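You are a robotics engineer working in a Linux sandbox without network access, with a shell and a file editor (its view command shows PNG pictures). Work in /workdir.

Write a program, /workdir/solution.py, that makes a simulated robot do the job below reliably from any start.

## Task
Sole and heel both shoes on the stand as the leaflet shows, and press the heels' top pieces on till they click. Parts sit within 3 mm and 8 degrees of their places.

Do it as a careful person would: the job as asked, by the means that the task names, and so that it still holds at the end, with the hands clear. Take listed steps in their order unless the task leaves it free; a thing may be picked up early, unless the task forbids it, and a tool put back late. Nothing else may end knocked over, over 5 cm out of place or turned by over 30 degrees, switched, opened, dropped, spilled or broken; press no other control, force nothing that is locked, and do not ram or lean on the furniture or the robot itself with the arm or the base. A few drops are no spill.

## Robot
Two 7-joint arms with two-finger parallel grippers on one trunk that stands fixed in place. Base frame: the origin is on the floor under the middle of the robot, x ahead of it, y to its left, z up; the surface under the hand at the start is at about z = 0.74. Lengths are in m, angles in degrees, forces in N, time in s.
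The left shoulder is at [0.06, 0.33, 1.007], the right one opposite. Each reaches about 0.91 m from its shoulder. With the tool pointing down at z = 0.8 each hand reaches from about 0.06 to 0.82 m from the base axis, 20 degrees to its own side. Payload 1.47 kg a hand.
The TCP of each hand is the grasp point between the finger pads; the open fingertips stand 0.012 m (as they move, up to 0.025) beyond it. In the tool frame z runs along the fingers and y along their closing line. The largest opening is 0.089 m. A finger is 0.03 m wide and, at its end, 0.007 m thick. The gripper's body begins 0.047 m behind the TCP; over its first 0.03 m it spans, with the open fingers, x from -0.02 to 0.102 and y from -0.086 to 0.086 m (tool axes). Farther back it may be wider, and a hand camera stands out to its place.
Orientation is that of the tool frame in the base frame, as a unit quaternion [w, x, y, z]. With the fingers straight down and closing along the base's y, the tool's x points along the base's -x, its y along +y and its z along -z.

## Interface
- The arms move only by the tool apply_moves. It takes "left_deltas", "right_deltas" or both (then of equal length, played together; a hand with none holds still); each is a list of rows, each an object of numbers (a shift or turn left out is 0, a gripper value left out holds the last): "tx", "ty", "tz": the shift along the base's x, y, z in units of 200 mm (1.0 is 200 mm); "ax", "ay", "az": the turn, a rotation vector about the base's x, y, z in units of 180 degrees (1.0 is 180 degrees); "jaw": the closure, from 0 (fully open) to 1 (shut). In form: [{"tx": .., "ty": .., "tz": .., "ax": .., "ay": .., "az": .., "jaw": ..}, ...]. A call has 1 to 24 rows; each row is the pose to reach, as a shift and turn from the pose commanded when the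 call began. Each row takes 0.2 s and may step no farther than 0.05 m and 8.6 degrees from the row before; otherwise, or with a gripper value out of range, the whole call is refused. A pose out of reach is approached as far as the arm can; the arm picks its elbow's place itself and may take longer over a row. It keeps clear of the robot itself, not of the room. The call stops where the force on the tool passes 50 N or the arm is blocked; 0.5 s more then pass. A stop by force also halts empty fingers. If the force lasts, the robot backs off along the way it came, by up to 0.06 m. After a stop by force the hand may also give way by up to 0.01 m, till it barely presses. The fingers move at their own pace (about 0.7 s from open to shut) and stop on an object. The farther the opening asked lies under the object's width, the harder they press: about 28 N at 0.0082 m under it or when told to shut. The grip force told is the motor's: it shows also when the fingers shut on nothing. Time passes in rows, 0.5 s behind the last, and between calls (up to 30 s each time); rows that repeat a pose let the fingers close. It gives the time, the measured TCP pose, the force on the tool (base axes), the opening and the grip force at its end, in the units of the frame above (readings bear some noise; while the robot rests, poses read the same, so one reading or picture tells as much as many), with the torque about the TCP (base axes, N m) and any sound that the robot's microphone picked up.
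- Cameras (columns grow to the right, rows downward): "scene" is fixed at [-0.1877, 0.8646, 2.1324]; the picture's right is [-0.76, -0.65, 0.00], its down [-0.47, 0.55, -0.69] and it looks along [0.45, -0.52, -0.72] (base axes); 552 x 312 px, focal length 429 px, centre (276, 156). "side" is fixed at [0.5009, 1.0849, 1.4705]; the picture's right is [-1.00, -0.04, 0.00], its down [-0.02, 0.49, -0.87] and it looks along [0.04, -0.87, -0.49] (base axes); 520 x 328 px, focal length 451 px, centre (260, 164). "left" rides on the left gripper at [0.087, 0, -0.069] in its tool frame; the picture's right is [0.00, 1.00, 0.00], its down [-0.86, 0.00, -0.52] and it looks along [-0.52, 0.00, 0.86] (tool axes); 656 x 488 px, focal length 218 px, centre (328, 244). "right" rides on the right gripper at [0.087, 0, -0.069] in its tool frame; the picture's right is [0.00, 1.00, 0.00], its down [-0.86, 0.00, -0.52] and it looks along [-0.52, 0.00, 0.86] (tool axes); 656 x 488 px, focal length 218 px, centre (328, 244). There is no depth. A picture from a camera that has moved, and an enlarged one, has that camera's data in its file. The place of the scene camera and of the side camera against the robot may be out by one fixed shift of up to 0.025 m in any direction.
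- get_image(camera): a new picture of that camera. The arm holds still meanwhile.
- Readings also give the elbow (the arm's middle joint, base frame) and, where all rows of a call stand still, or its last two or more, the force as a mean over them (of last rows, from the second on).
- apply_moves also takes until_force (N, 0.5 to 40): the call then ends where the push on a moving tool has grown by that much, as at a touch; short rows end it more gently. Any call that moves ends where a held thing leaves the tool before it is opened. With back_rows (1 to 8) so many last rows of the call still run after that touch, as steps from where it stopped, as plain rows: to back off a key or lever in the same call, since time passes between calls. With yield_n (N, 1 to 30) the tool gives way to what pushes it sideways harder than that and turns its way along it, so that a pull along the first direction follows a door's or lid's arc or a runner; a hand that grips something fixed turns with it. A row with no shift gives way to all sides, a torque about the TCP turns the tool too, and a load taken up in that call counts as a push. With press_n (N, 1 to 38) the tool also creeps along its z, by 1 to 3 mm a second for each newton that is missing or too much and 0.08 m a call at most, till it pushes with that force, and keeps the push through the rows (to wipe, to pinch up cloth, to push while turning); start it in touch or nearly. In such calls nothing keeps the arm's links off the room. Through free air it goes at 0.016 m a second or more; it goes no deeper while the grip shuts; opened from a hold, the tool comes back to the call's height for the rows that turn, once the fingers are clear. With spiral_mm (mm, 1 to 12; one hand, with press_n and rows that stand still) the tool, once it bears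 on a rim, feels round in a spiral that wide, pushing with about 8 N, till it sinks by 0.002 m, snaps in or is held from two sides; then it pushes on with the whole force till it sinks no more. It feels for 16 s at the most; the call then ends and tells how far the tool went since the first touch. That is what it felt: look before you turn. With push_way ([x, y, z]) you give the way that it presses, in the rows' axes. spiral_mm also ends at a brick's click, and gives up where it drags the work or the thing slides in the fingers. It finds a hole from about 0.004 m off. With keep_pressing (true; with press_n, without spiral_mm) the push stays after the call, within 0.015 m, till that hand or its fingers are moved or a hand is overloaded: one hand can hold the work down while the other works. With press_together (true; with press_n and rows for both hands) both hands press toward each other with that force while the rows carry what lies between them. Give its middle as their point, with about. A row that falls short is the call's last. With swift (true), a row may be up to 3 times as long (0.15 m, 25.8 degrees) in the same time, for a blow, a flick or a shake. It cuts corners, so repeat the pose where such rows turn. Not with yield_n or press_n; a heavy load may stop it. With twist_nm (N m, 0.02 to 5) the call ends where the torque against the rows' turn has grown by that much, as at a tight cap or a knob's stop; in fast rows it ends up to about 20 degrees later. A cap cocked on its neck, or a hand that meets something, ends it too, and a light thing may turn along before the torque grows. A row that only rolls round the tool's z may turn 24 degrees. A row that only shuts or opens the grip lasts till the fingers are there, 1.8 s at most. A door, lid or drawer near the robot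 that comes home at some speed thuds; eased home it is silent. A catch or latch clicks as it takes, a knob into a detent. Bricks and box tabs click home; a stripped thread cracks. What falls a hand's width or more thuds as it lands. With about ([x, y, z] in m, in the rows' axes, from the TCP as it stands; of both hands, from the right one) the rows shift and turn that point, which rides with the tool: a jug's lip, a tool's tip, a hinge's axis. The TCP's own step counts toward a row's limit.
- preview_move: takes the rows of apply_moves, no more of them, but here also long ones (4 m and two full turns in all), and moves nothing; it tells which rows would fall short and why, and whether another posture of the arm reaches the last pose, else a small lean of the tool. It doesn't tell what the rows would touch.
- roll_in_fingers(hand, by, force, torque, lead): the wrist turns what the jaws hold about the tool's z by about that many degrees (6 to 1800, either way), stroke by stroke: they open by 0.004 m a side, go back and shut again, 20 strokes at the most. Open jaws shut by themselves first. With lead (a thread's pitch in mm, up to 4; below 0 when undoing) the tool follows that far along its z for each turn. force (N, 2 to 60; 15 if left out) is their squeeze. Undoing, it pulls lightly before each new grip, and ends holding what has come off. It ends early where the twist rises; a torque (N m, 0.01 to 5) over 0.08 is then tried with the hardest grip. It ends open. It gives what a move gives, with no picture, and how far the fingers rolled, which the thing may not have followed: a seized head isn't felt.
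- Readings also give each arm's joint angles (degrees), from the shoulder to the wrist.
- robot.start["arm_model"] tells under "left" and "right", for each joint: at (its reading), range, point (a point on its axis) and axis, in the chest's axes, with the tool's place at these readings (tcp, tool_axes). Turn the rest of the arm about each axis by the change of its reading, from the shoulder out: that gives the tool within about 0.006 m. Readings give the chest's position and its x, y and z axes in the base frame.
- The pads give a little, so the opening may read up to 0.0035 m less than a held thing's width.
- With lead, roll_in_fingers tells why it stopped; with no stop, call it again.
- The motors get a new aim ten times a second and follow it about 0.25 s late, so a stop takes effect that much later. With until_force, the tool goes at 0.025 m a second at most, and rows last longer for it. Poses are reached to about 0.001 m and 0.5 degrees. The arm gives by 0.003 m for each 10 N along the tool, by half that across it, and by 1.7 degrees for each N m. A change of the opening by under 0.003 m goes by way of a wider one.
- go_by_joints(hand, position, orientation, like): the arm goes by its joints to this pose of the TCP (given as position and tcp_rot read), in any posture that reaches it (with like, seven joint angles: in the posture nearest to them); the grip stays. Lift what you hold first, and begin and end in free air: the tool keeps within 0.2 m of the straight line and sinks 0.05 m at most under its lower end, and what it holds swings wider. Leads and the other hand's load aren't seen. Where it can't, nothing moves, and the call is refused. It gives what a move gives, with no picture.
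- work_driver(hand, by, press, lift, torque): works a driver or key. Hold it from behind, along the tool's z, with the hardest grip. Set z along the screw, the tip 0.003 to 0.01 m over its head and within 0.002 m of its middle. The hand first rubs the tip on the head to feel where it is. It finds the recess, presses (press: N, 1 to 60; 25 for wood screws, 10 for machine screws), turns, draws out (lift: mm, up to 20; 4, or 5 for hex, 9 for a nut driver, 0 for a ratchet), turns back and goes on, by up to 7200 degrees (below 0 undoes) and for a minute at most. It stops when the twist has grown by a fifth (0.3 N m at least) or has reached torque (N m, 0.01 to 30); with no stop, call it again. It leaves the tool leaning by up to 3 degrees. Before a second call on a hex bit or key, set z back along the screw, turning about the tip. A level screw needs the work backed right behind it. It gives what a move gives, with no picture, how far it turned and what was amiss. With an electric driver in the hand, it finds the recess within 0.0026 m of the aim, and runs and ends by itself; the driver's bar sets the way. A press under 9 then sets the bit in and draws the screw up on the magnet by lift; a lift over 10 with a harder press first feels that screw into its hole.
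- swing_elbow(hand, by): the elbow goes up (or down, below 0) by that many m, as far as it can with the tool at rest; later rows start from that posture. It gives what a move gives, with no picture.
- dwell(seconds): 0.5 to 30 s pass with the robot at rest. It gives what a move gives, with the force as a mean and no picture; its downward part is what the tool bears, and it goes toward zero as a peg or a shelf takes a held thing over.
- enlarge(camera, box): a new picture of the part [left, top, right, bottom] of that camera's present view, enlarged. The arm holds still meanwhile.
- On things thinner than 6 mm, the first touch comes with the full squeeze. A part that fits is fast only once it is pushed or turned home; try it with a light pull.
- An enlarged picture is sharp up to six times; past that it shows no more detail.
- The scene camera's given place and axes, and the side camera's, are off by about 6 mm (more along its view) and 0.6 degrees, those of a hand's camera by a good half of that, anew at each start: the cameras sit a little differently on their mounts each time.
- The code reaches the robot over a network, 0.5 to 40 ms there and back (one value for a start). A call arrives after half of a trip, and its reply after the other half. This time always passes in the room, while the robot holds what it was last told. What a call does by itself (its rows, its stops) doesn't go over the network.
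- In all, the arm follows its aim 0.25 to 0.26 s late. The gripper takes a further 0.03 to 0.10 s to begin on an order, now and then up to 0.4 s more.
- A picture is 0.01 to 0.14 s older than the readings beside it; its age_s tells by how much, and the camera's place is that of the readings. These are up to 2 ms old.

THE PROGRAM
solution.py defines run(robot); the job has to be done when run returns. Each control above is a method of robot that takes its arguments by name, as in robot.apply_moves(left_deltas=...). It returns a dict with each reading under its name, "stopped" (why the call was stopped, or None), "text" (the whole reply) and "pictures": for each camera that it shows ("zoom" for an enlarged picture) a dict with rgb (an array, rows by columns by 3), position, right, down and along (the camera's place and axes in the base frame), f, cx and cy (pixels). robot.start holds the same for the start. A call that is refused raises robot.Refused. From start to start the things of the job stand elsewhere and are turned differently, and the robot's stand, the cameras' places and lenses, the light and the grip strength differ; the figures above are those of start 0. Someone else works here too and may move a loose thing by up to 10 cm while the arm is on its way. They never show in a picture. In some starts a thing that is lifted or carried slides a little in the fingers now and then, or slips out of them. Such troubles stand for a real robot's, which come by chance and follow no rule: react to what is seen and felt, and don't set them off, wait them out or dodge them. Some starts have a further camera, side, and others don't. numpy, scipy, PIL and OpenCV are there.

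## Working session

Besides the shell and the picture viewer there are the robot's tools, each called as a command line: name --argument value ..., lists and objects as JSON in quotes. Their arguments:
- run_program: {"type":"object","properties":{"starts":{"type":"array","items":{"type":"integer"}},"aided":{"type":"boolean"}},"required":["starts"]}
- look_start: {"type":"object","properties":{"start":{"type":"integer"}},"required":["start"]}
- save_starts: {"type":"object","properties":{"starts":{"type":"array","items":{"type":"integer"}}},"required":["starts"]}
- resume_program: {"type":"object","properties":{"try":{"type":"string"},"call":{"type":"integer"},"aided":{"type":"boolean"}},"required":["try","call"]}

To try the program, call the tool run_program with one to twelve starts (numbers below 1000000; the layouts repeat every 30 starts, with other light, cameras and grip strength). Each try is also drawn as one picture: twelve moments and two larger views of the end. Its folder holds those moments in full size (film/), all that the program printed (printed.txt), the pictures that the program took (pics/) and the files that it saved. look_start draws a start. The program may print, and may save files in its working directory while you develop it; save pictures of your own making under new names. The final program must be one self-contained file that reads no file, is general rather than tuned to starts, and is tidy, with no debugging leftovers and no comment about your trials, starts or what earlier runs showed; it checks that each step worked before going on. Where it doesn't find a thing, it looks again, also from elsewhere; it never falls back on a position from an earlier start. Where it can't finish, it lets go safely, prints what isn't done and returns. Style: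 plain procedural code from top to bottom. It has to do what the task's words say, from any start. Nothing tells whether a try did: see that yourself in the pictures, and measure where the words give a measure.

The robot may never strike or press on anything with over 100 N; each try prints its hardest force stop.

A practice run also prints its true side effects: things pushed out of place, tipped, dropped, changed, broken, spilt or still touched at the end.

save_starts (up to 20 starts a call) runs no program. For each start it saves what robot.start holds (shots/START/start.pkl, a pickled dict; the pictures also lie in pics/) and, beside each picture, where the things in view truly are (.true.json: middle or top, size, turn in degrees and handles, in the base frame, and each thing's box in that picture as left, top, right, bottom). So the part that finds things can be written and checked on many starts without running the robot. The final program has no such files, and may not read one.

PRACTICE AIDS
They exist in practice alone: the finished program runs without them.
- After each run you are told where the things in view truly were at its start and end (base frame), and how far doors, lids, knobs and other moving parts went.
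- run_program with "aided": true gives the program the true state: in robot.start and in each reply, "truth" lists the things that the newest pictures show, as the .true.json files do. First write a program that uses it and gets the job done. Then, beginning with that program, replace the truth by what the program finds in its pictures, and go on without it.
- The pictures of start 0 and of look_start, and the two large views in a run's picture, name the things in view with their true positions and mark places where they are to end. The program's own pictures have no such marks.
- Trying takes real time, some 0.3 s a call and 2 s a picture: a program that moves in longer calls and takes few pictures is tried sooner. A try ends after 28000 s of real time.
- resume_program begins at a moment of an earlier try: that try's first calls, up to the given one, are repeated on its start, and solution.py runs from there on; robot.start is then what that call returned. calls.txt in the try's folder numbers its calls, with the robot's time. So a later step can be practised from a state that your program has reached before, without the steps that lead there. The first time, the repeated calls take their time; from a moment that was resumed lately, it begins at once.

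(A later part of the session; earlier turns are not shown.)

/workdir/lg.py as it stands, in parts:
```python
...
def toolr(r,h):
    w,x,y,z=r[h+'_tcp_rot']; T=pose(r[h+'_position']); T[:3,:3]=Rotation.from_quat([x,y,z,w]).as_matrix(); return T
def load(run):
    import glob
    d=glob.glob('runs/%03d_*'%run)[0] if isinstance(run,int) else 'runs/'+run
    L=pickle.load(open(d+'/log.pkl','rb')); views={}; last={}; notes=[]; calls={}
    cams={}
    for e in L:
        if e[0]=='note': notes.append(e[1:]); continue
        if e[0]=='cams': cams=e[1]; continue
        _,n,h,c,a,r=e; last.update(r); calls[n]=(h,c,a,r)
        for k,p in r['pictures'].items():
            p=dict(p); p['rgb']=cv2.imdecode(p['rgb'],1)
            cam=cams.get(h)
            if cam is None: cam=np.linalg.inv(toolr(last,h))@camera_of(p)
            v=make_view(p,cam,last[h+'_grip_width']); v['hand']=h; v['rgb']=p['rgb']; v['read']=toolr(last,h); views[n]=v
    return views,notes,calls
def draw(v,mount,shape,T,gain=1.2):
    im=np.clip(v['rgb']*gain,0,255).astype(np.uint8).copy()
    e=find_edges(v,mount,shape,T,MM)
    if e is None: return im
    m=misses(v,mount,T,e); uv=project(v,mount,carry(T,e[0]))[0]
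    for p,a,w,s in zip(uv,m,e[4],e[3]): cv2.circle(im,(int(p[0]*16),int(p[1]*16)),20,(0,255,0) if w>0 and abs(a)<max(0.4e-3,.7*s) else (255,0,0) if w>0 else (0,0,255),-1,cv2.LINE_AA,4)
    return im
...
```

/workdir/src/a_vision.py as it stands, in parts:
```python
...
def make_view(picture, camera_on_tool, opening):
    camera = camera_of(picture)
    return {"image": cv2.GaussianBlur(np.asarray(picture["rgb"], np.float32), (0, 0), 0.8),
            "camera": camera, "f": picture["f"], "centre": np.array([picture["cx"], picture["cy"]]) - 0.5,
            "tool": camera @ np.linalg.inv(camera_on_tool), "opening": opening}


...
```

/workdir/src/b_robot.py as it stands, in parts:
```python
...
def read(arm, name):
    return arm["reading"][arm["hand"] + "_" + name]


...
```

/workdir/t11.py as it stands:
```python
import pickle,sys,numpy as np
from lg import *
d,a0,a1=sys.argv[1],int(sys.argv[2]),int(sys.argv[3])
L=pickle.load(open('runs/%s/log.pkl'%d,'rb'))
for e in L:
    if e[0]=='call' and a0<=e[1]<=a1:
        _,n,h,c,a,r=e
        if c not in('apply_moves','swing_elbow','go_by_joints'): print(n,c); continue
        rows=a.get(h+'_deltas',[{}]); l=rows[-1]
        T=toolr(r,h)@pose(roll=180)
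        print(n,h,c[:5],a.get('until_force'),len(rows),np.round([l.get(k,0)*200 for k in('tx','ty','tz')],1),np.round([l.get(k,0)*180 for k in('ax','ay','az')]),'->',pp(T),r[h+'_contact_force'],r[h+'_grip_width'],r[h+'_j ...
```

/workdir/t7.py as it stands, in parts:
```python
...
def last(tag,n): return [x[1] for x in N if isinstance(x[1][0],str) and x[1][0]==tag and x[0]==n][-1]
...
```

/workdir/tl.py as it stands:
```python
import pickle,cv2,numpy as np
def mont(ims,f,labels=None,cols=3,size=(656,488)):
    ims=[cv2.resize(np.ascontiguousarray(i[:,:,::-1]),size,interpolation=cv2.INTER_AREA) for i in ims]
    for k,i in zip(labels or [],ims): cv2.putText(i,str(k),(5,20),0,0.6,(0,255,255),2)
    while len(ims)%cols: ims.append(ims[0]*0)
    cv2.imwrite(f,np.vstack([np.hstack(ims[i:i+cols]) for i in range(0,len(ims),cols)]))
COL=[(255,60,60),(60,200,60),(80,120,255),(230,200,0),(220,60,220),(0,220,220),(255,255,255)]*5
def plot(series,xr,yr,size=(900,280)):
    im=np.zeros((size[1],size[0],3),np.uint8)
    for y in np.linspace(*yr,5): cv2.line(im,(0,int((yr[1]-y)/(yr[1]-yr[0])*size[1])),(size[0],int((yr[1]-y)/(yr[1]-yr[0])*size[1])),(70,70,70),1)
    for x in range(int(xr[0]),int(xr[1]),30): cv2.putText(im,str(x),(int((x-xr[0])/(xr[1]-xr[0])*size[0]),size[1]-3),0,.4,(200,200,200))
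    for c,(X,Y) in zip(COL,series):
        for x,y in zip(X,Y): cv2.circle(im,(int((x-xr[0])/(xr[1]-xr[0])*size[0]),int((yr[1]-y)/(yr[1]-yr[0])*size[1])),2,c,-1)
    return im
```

```bash
cd /workdir && grep -h " grip 0.078" runs/025_start{14,16,29,4}/notes.txt | cut -c1-110 | head -24; python3 t11.py 025_start16 238 256 | cut -c1-200
```

```text
#205 310s grip 0.078 0.0889 0.1 [0.1, 0.5, -0.6] [0.99, -0.23, -0.15] [-3.3, 52.2, -5.5, 73.8, 5.3, 54.2, -100
#222 337s grip 0.078 0.0889 0.2 [-0.1, -0.6, -0.2] [-0.17, -0.17, 0.47] [-1.8, 51.7, -9.8, 73.1, 9.4, 55.9, -1
#280 422s grip 0.078 0.0885 0.1 [0.3, -0.1, 0.0] [0.02, -0.19, 0.51] [0.8, 52.4, -11.5, 74.3, 11.1, 54.3, -103
#296 448s grip 0.078 0.0885 0.1 [-0.2, -0.5, -0.6] [0.3, 0.17, 0.56] [0.4, 52.4, -13.3, 72.4, 12.7, 56.9, -105
#354 535s grip 0.078 0.0889 0.2 [-0.3, -0.1, 0.6] [0.05, 0.33, -0.29] [2.2, 53.0, -13.7, 73.7, 13.6, 54.9, -10
#504 838s grip 0.07873 0.0889 0.1 [0.3, 0.0, 1.3] [0.42, -0.18, 14.53] [17.3, 45.9, -7.1, 82.9, 6.6, 51.6, -35
#677 1300s grip 0.07873 0.0888 0.5 [0.2, -0.4, 0.2] [0.48, 0.08, 14.18] [14.7, 45.8, -3.7, 82.9, 3.5, 51.5, -3
#852 1763s grip 0.07873 0.0889 0.2 [0.3, 0.4, 1.3] [0.1, -0.02, 13.91] [14.7, 45.6, -3.6, 83.1, 3.4, 51.4, -34
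#942 1912s grip 0.07873 0.0797 25.7 [-0.4, -0.5, 1.2] [0.24, -0.41, 0.18] [0.2, 28.8, -7.8, 113.2, 5.9, 38.1, 
#1044 2060s grip 0.07873 0.0886 0.1 [0.8, 0.0, 0.2] [0.21, -0.27, 12.41] [6.6, 32.5, -4.6, 106.0, 3.5, 41.8, 6
#1099 2147s grip 0.07873 0.0888 0.6 [-0.1, 0.2, 0.8] [-0.04, 0.11, 12.39] [5.8, 32.5, -3.6, 105.8, 2.4, 41.9, 
#1154 2247s grip 0.07873 0.0888 0.4 [-0.8, 0.5, 0.7] [-0.33, -0.5, 12.32] [5.4, 32.6, -3.4, 105.6, 2.6, 42.1, 
#248 371s grip 0.078 0.0888 0.1 [0.1, 0.8, 0.0] [0.15, 0.71, 0.14] [-3.4, 50.3, 0.0, 76.8, 0.0, 53.1, -76.0]
#287 424s grip 0.078 0.0896 1.8 [1.2, 1.2, 4.7] [1.66, -0.16, 1.87] [-1.5, 49.3, -5.2, 78.5, 4.9, 52.2, -80.5]
#331 485s grip 0.078 0.0885 0.1 [-0.3, 0.2, 0.2] [-0.13, 0.07, -0.0] [-0.2, 50.1, -4.7, 77.2, 4.7, 52.8, -78.9
#369 536s grip 0.078 0.0896 1.7 [0.5, -1.4, 3.5] [1.72, -0.51, 1.51] [-0.6, 49.6, -6.6, 78.0, 6.1, 52.7, -80.9
#413 598s grip 0.078 0.0883 0 [0.4, 0.9, 0.4] [-1.32, -0.86, -0.23] [-0.2, 49.9, -4.8, 77.5, 4.5, 52.7, -78.8]
#451 649s grip 0.078 0.0891 1.1 [0.2, -1.1, 5.0] [1.06, -0.33, 2.16] [-1.1, 49.0, -5.8, 79.0, 5.6, 51.9, -80.7
#652 970s grip 0.07873 0.0796 25.2 [-1.2, -0.6, 0.2] [-0.23, -1.05, 0.72] [10.2, 34.0, -2.4, 105.0, 2.0, 41.1,
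#91 144s grip 0.078 0.0888 0.1 [0.1, -0.4, 0.9] [-0.39, 0.65, -0.01] [8.1, 31.0, -5.4, 111.2, 4.5, 37.9, -80.4
#123 190s grip 0.078 0.0889 0.5 [-1.2, -0.3, 0.3] [1.2, 0.06, 3.15] [7.3, 30.1, -6.7, 112.2, 5.5, 37.5, -83.3]
#167 251s grip 0.078 0.0884 0.1 [-0.4, -0.1, -0.2] [0.49, -0.48, 0.42] [7.6, 31.0, -4.8, 111.0, 3.8, 38.1, -80
#197 295s grip 0.078 0.0886 0.3 [-0.6, -1.5, 2.0] [1.81, 0.29, 2.85] [7.0, 30.2, -6.5, 112.0, 5.6, 37.6, -83.5
#241 356s grip 0.078 0.089 0 [-0.7, 0.0, 0.4] [0.13, -0.48, 0.3] [8.4, 31.0, -5.6, 110.9, 4.5, 38.3, -80.2]
238 right apply None 9 [-109.3   64.2   75.4] [ -3. -20.  17.] -> 600.7 -314.4 1050.5 | 0.02 -19.81 -0.12 [0.4, -0.2, -1.0] 0.0888 [6.2, -2.9, -4.2, 113.1, -1.3, 50.0, 2.7] elb [ 0.1  -0.33  1.3 ] Non
239 get_image
240 enlarge
241 right apply None 8 [ 56.3 -28.  -37.4] [-3. 10. 36.] -> 657.6 -342.2 1013.5 | 36.14 -9.80 0.06 [1.4, 0.0, 0.4] 0.0888 [0.5, 17.8, -4.7, 88.8, 8.5, 66.2, -42.9] elb [ 0.2  -0.33  1.27] None
242 right apply None 8 [ 56.  -28.1 -37.5] [-8.  6. 36.] -> 712.7 -370.8 976.1 | 72.59 -0.07 0.09 [-0.3, -0.3, 0.4] 0.0888 [-3.1, 39.8, -0.9, 58.9, 0.6, 81.3, -76.4] elb [ 0.29 -0.34  1.2 ] None
243 right apply None 9 [ 1.000e-01  1.000e-01 -1.341e+02] [-0. -0. -0.] -> 711.8 -370.2 842.2 | 72.50 -0.07 0.09 [0.0, 1.2, 0.2] 0.0888 [-3.3, 43.3, -0.4, 75.1, 0.3, 61.6, -76.2] elb [ 0.3  -0.34  1.1
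244 enlarge
245 right apply None 6 [  0.5   0.1 -47.2] [-0. -0. -0.] -> 712.1 -370.2 794.9 | 72.50 -0.07 0.09 [-0.4, 0.5, 0.6] 0.0888 [-3.4, 47.0, -0.2, 76.8, 0.1, 56.2, -76.1] elb [ 0.31 -0.35  1.17] None
246 enlarge
247 right apply 4 7 [  0.6   0.  -20.1] [-0. -0.  0.] -> 713.4 -370.5 773.9 | 72.50 -0.07 0.09 [-0.3, 0.2, -0.1] 0.0888 [-3.5, 49.2, -0.1, 76.7, 0.1, 54.2, -76.1] elb [ 0.31 -0.35  1.16] None
248 right apply 4 7 [ -0.    0.1 -11.7] [-0. -0. -0.] -> 713.5 -369.6 762.9 | 72.50 -0.07 0.09 [0.1, 0.8, 0.0] 0.0888 [-3.4, 50.3, 0.0, 76.8, 0.0, 53.1, -76.0] elb [ 0.32 -0.34  1.16] None
249 right apply None 2 [0 0 0] [0 0 0] -> 713.5 -369.8 763.0 | 72.50 -0.07 0.09 [-0.1, 0.4, -0.5] 0.0888 [-3.5, 50.2, 0.0, 76.8, 0.0, 53.0, -76.0] elb [ 0.32 -0.34  1.16] None
250 right apply None 4 [ 0.  0. 12.] [0. 0. 0.] -> 713.6 -369.9 774.3 | 72.50 -0.07 0.09 [0.1, 0.2, -0.1] 0.0888 [-3.5, 49.2, 0.0, 76.7, 0.0, 54.3, -76.0] elb [ 0.32 -0.35  1.16] None
251 right apply None 4 [ 0.1  0.3 68.2] [0. 0. 0.] -> 714.0 -369.4 843.6 | 72.50 0.00 0.00 [0.1, -0.2, -0.3] 0.0888 [-3.7, 43.7, 0.3, 74.3, -0.3, 62.0, -75.8] elb [ 0.3  -0.34  1.18] None
252 right apply None 6 [  0.    0.  132.8] [0. 0. 0.] -> 712.9 -369.8 976.2 | 72.50 -0.07 0.09 [0.2, -0.8, -0.3] 0.0888 [-4.0, 39.8, 0.8, 58.9, -0.5, 81.4, -75.8] elb [ 0.29 -0.34  1.2 ] None
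253 right go_by None 1 [0 0 0] [0 0 0] -> 713.1 -369.8 976.6 | 72.50 0.00 0.00 [-0.5, 0.2, -0.7] 0.0888 [-0.1, 40.0, -6.0, 58.7, 3.9, 81.5, -77.8] elb [ 0.29 -0.33  1.2 ] None
254 right apply None 8 [-56.   27.6  37.2] [  8.  -6. -36.] -> 656.5 -342.2 1014.0 | 36.51 -10.12 -0.08 [0.2, -0.2, -0.2] 0.0888 [4.5, 17.5, -9.5, 89.3, 10.2, 66.0, -44.3] elb [ 0.2  -0.33  1.27] None
255 right apply None 11 [-56.7  27.4  37.3] [  3. -10. -36.] -> 600.2 -315.0 1051.2 | 0.14 -19.92 -0.14 [-0.8, 0.2, 0.2] 0.0888 [11.2, -3.1, -9.1, 113.2, -1.7, 50.0, 2.8] elb [ 0.1  -0.33  1.3 ] None
256 get_image
```

```bash
cd /workdir && cat > t37.py <<'EOF'
import sys
from lg import *
# pictures of first close look after given call numbers:  run:n ...
ims=[];lab=[]
cache={}
for a in sys.argv[1:]:
    r,n=a.split(':'); n=int(n)
    if r not in cache: cache={r:load(r)}
    views,notes,calls=cache[r]
    ks=[m for m,it in notes if m>=n and isinstance(it[0],str) and it[0]=='identify' and it[2]>0.6]
    k=ks[0] if ks else min(k for k in views if k>=n)
    ims.append(np.clip(views[k]['rgb']*1.3,0,255).astype(np.uint8)); lab.append('%s #%d'%(r[4:],k))
mont(ims,'v/a.png',lab,4,(480,357))
EOF
python3 t37.py 025_start0:180 025_start11:75 025_start11:528 025_start13:101 025_start13:356 025_start14:200 025_start16:223 025_start22:101 025_start22:200 025_start29:66 025_start4:84 025_start4:305
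```

```text
bash:  5948 Killed                     python3 t37.py 025_start0:180 025_start11:75 025_start11:528 025_start13:101 025_start13:356 025_start14:200 025_start16:223 025_start22:101 025_start22:200 025_start29:66 025_start4:84 025_start4:305
```

View /workdir/v/a.png

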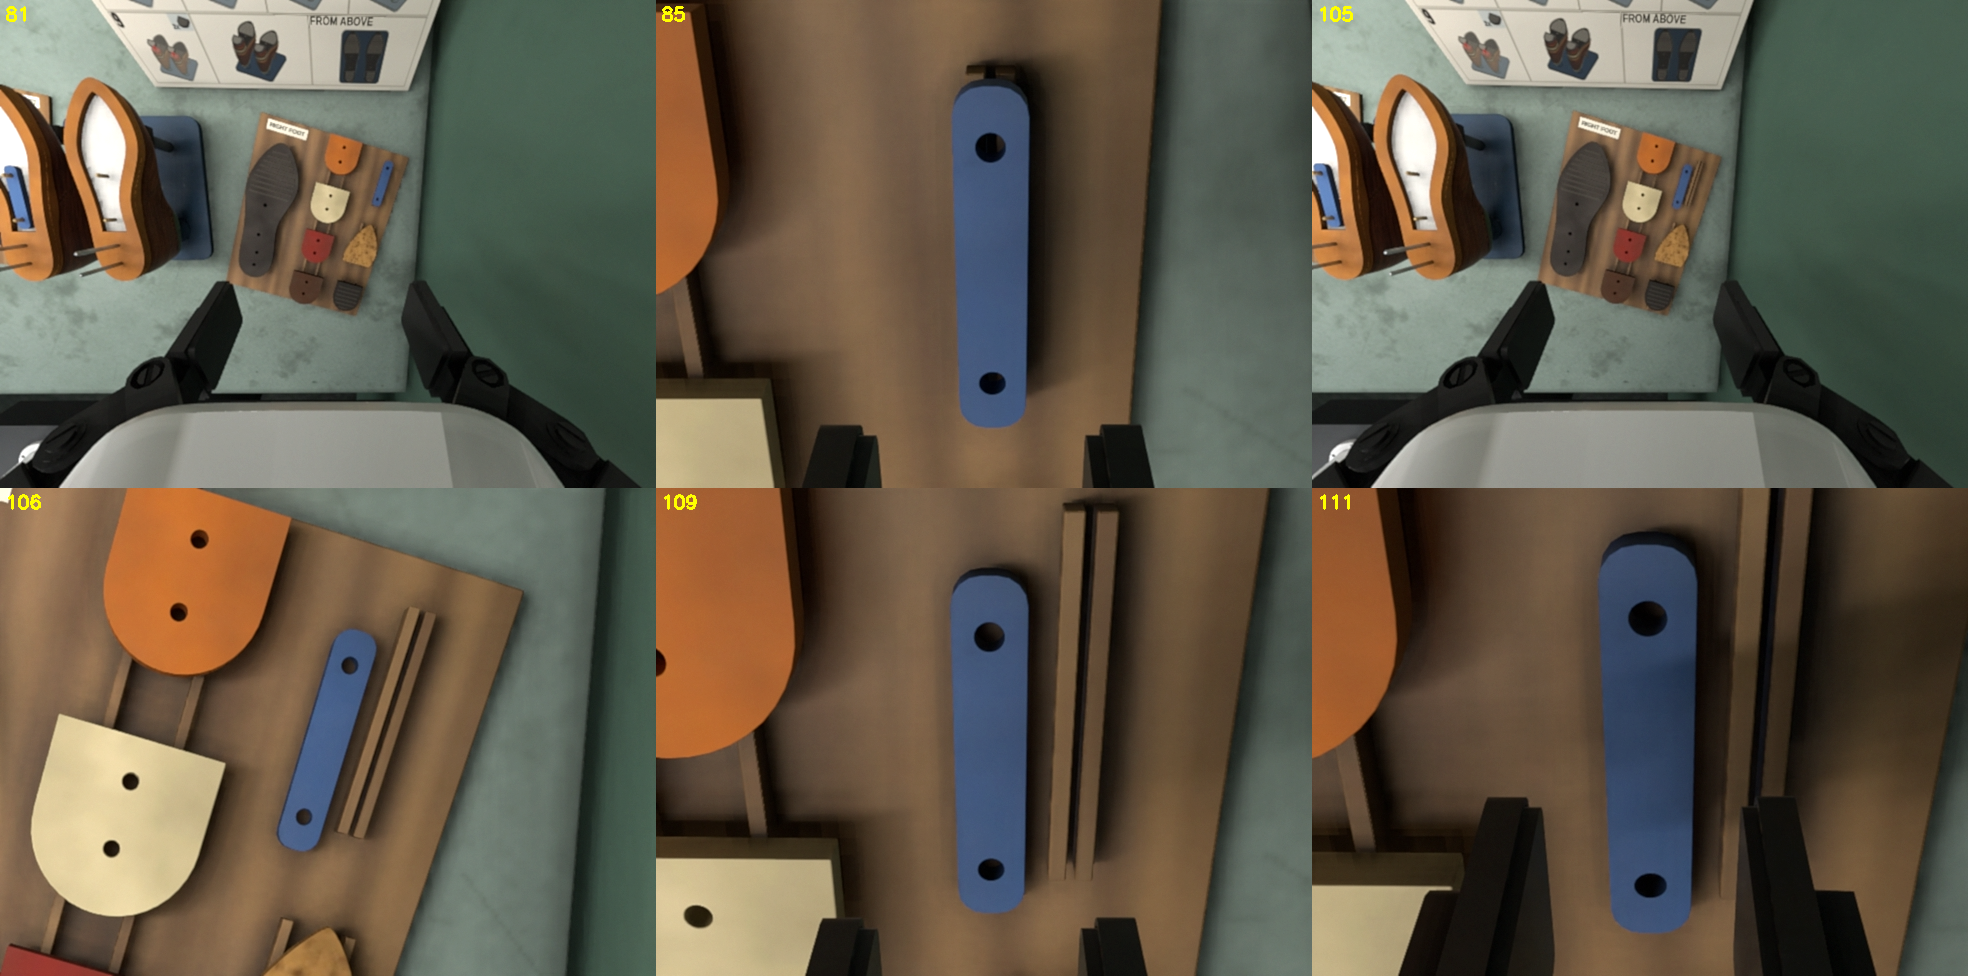

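```bash
cd /workdir && python3 - <<'EOF'
s=open('lg.py').read()
i=s.index('def load(run)'); j=s.index('def draw(')
s=s[:i]+'''class Lazy(dict):
    def __getitem__(self,n):
        p,cam,w,h,T=dict.__getitem__(self,n); p=dict(p); p['rgb']=cv2.imdecode(p['rgb'],1)
        v=make_view(p,cam,w); v['hand']=h; v['rgb']=p['rgb']; v['read']=T; return v
def load(run):
    import glob
    d=glob.glob('runs/%03d_*'%run)[0] if isinstance(run,int) else 'runs/'+run
    L=pickle.load(open(d+'/log.pkl','rb')); views=Lazy(); last={}; notes=[]; calls={}
    cams={}
    for e in L:
        if e[0]=='note': notes.append(e[1:]); continue
        if e[0]=='cams': cams=e[1]; continue
        _,n,h,c,a,r=e; last.update(r); calls[n]=(h,c,a,r)
        for k,p in r['pictures'].items():
            views[n]=(p,cams.get(h),last[h+'_grip_width'],h,toolr(last,h))
    return views,notes,calls
'''+s[j:]
open('lg.py','w').write(s)
EOF
df -h . | tail -1; du -sh runs; python3 t37.py 025_start0:180 025_start11:75 025_start11:528 025_start13:101 025_start13:356 025_start14:200 025_start16:223 025_start22:101 025_start22:200 025_start29:66 025_start4:84 025_start4:305
```

```text
/dev/vda        252G  9.2G   72G  12% /
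7.7G	runs
```

View /workdir/v/a.png

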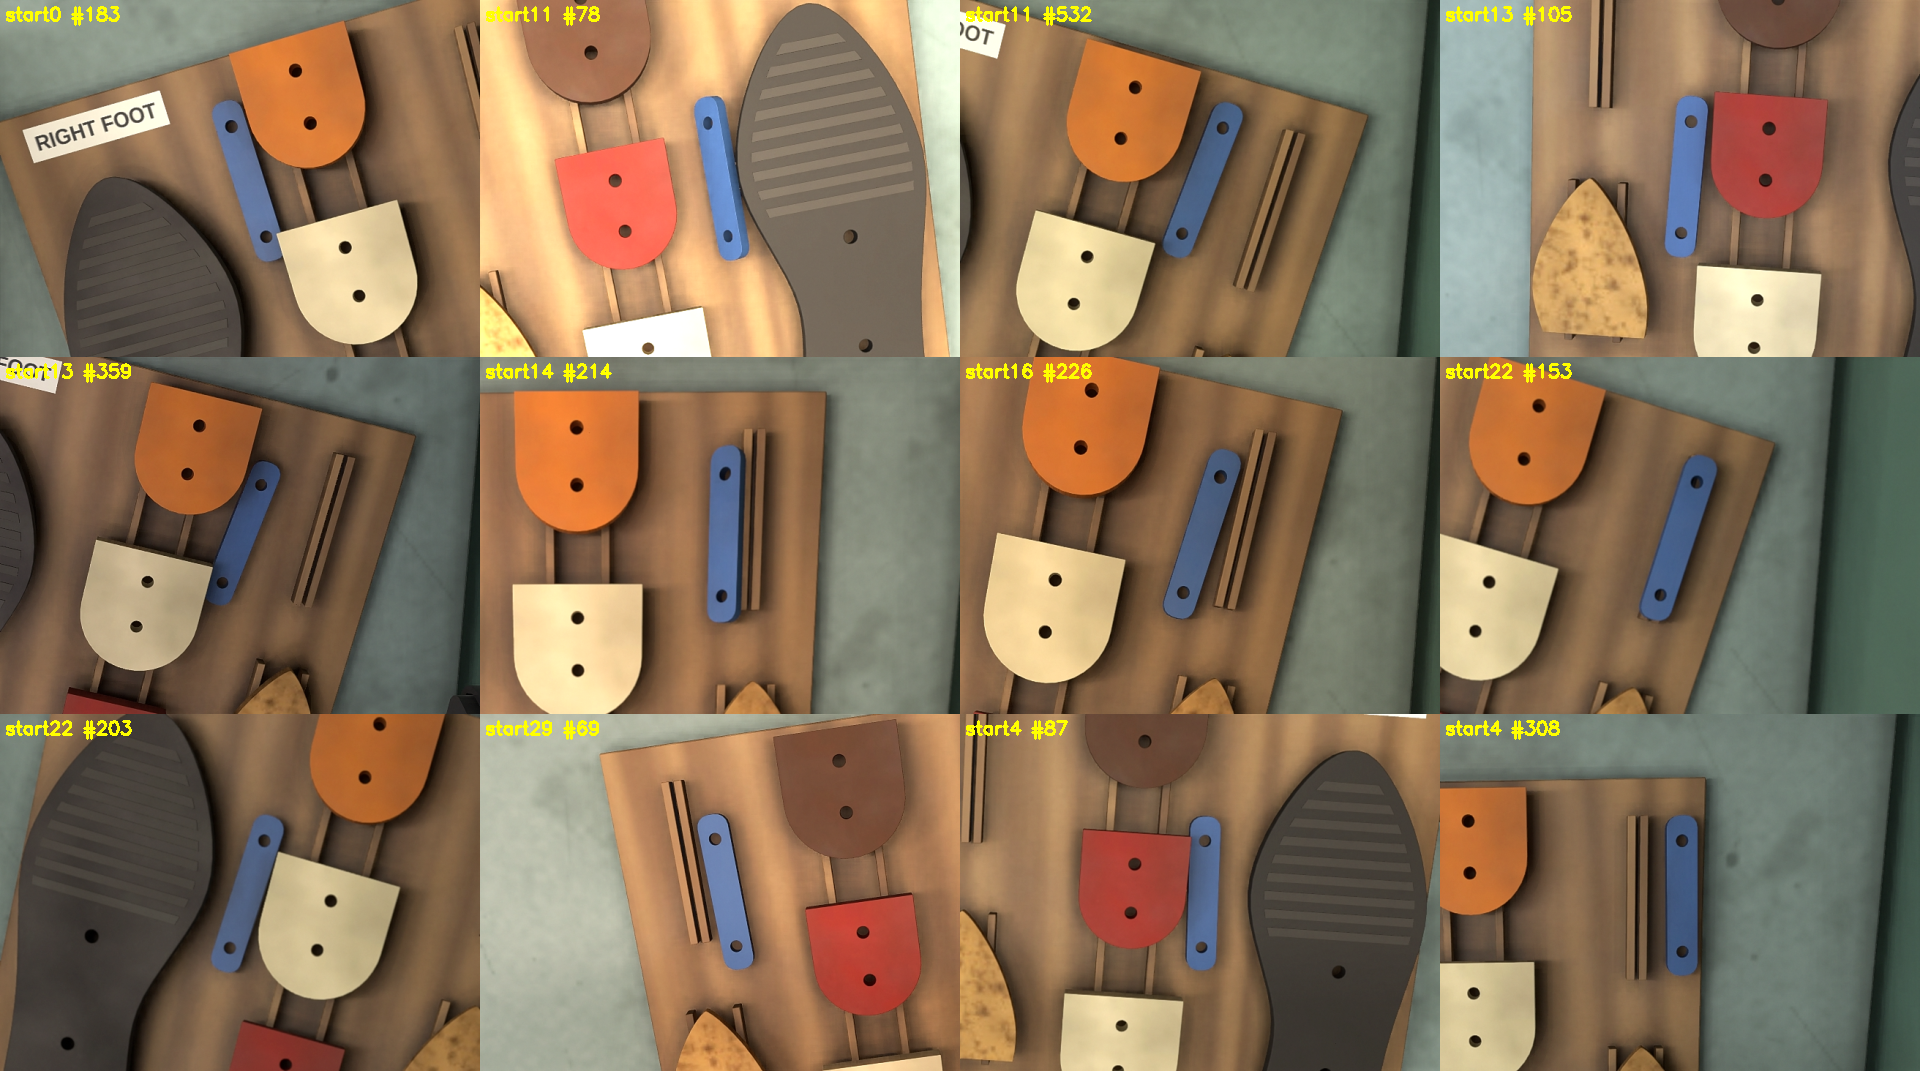

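```bash
cd /workdir && python3 t36.py cork $(cd runs; ls -d 025_*); python3 t36.py outsole $(cd runs; ls -d 025_*)
```

```text
start0 #404 l  0.629, 0.304, 0.756 5 15  g0/0z8-p g1/0z7-p g2/0z5-p g3/0z2l g0/20z1 
start0 #520 l  0.642, 0.191, 0.76 -8 27  g0/0z16-p g1/0z16-p g2/0z16-p g3/0z8-p g0/0z16-p g1/0z16-p g2/0z16-p g3/0z9-p g0/0z15-p g1/0z15-p g2/0z16-p g FAIL
start0 #724 r  0.567, -0.472, 0.755 19 13  g0/0z8-p g1/0z7-p g2/0z8-p g3/8z10-p g0/0z7-p g1/0z7-p g2/0z6-p g3/8z10-p g0/0z8-p g1/0z8-p g2/0z8-p g3/8z10- FAIL
start11 #940 l  0.6, 0.292, 0.757 -5 22  g0/0z15-p g1/0z15-p g2/0z16-p g3/0z11-p g0/0z15-p g1/0z15-p g2/0z16-p g3/0z12-p g0/0z15-p g1/0z15-p g2/0z16-p FAIL
start11 #1149 r  0.494, -0.373, 0.757 -24 0  g0/20Wz6-WWp g1/0z7-p g2/0z-0l g0/20z1 
start11 #1226 r  0.507, -0.368, 0.757 -16 0  g0/20WWz15-WWp g1/0z0l g0/20z1 
start11 #1357 r  0.491, -0.363, 0.758 -16 14  g0/0z12-p g1/0z14-p g2/0z-0l g0/20z1 
start13 #600 l  0.596, 0.306, 0.758 0 26  g0/0z14-p g1/0z14-p g2/0z16-p g3/0z13-p g0/0z14-p g1/0z14-p g2/0z15-p g3/0z13-p g0/0z15-p g1/0z14-p g2/0z16-p FAIL
start13 #822 r  0.521, -0.249, 0.762 -13 24  g0/0z15-p g1/0z15-p g2/0z15-p g3/0z10-p g0/0z16-p g1/0z15-p g2/0z15-p g3/0z9-p g0/0z16-p g1/0z15-p g2/0z15-p  FAIL
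start14 #403 l  0.682, 0.201, 0.759 26 151  g0/0z12-p g1/0z11-p g2/0m g2/0z20-p g3/0m g3/0z15-p g0/0z12-p g1/0z11-p g2/0z14-p g3/0z14-p g0/0z12-p g1/0z11 FAIL
start14 #888 r  0.591, -0.392, 0.763 12 12  g0/0z8-p g1/0z8-p g2/0z8-p g3/0z0l g0/20z1 
start14 #994 r  0.621, -0.304, 0.757 3 22  g0/0z16-p g1/0z15-p g2/0z16-p g3/0z12-p g0/0z17-p g1/0z17-p g2/0z17-p g3/0z12-p g0/0z18-p g1/0z21-p g2/0z16-p FAIL
start16 #597 r  0.624, -0.246, 0.756 -24 18  g0/0z14-p g1/0z12-p g2/0z16-p g3'/0z1l g0/20z1 
start16 #688 r  0.572, -0.364, 0.759 -23 14  g0/0z12-p g1/0z15-p g2/0z0l g0/20z1 
start16 #792 r nat None z6-p g2/0z-0lz1o g0/20z2 
start16 #870 r  0.578, -0.355, 0.757 -19 14  g0/0z7-p g1/0z16-p g2/0z0l g0/20z1 
start22 #434 l  0.721, 0.365, 0.76 0 26  g0/0z10-p g1/0z8-p g2/0z14-p g3/0z1l g0/20z1 
start22 #573 l  0.703, 0.29, 0.76 -14 34  g0/0z13-p g1/0z12-p g2/0z15-p g3/0z14-p g0/0z13-p g1/0z12-p g2/0z21-p g3/0z13-p g0/0z15-p g1/0z14-p g2/0z16-p FAIL
start22 #789 r  0.557, -0.35, 0.754 -3 15  g0/0z8-p g1/0z7-p g2/0z8-p g3/0z12-p g0/0z9-p g1/0z4-p g2/0z14-p g3/0z12-p g0/0z11-p g1/0z1l g0/20z1 
start22 #1003 r  0.6, -0.233, 0.763 -9 29  g0/0z16-p g1/0z15-p g2/0z16-p g3/0z9-p g0/0z15-p g1/0m g1/0z15-p g2/0z16-p g3/0z9-p g0/0z15-p g1/0z15-p g2/0z FAIL
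start29 #629 l  0.506, 0.312, 0.757 -2 180  g0/0z0lz2o g0/20m g0/20z1 
start29 #740 l  0.48, 0.299, 0.757 24 0  g0/20z3-p g1/0z8-p g2/0z3-p g0/20z3-p g3'/0z7-p g1/0z8-p g2/0z3-p g0/20z3-p g3'/0z7-p g1/0z8-p g2/0z3l g0/20z 
start29 #984 r  0.541, -0.366, 0.76 -21 154  g0/0z15-p g1/0z15-p g2/0z14-p g3/0z6-p g0/0z15-p g1/0z15-p g2/0z14-p g3/0z6-p g0/0z14-p g1/0z15-p g2/0z15-p g FAIL
start4 #552 l  0.552, 0.178, 0.758 20 159  g0/0z15-p g1/0z15-p g2/0z15-p g3/0z6-p g0/0z15-p g1/0z15-p g2/0z14-p g3/0z7-p g0/0z15-p g1/0z16-p g2/0z15-p g FAIL
start4 #778 r  0.559, -0.326, 0.762 -23 147  g0/0z15-p g1/0z16-p g2/0z14-p g3/0z5-p g0/0z15-p g1/0m g1/0z16-p g2/0z14-p g3/0z6-p g0/0z15-p g1/0z16-p g2/0z FAIL
[42, 12]
start0 #950 l  0.645, 0.087, 0.752 -4 8  g1/0z4-p g0/22z7-p g1/0z5-p g0/22z7-p g1/0z4-p g0/22z7-p g1/0z5-p g0/24z8-p g1/0z4-p g0/24z7-p g1/0z1l g0/0z1 
start11 #1470 l  0.636, 0.206, 0.752 16 12  g0/0z11-p g2/0z3-p g0/0z11-p g2/0z2-p g0/0z11-p g2/0z3-p g0/0z11-p g2/0z2-p g0/0z11-p g2/0z2-p g0/0z11-p g2/0 FAIL
start13 #1245 r  0.548, 0.017, 0.791 -9 90 X FAIL
start14 #1392 r  0.617, -0.233, 0.757 12 13  g0/0z3-p g1/0z0l g0/0z0 
start14 #1451 r  0.617, -0.218, 0.754 5 12  g1/0z7-p g0/0z3l g0/0z0 
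start16 #1094 r  0.647, -0.154, 0.753 -15 12 NNNX FAIL
start29 #1512 r  0.477, -0.125, 0.788 27 75 X FAIL
start4 #1150 l  0.473, -0.045, 0.799 -41 53 X FAIL
start4 #1193 r  0.559, -0.228, 0.754 7 5  g1/18z3 g1/18z2p g0/50z4-p g1/20z2p g0/50z5-p g1/20z2p g0/50z4-p g1/20z2 g1/20z2 g1/16z3 g1/12z5 g1/14z4 g1/1 FAIL
[48, 6]
```

```bash
cd /workdir && python3 t37.py 025_start0:540 025_start0:744 025_start11:960 025_start13:620 025_start13:850 025_start14:440 025_start14:1020 025_start22:600 025_start22:1030 025_start29:1000 025_start4:570 025_start4:800 025_start0:950 025_start11:1470 025_start16:1094 025_start4:1193
```

```text
(no output)
```

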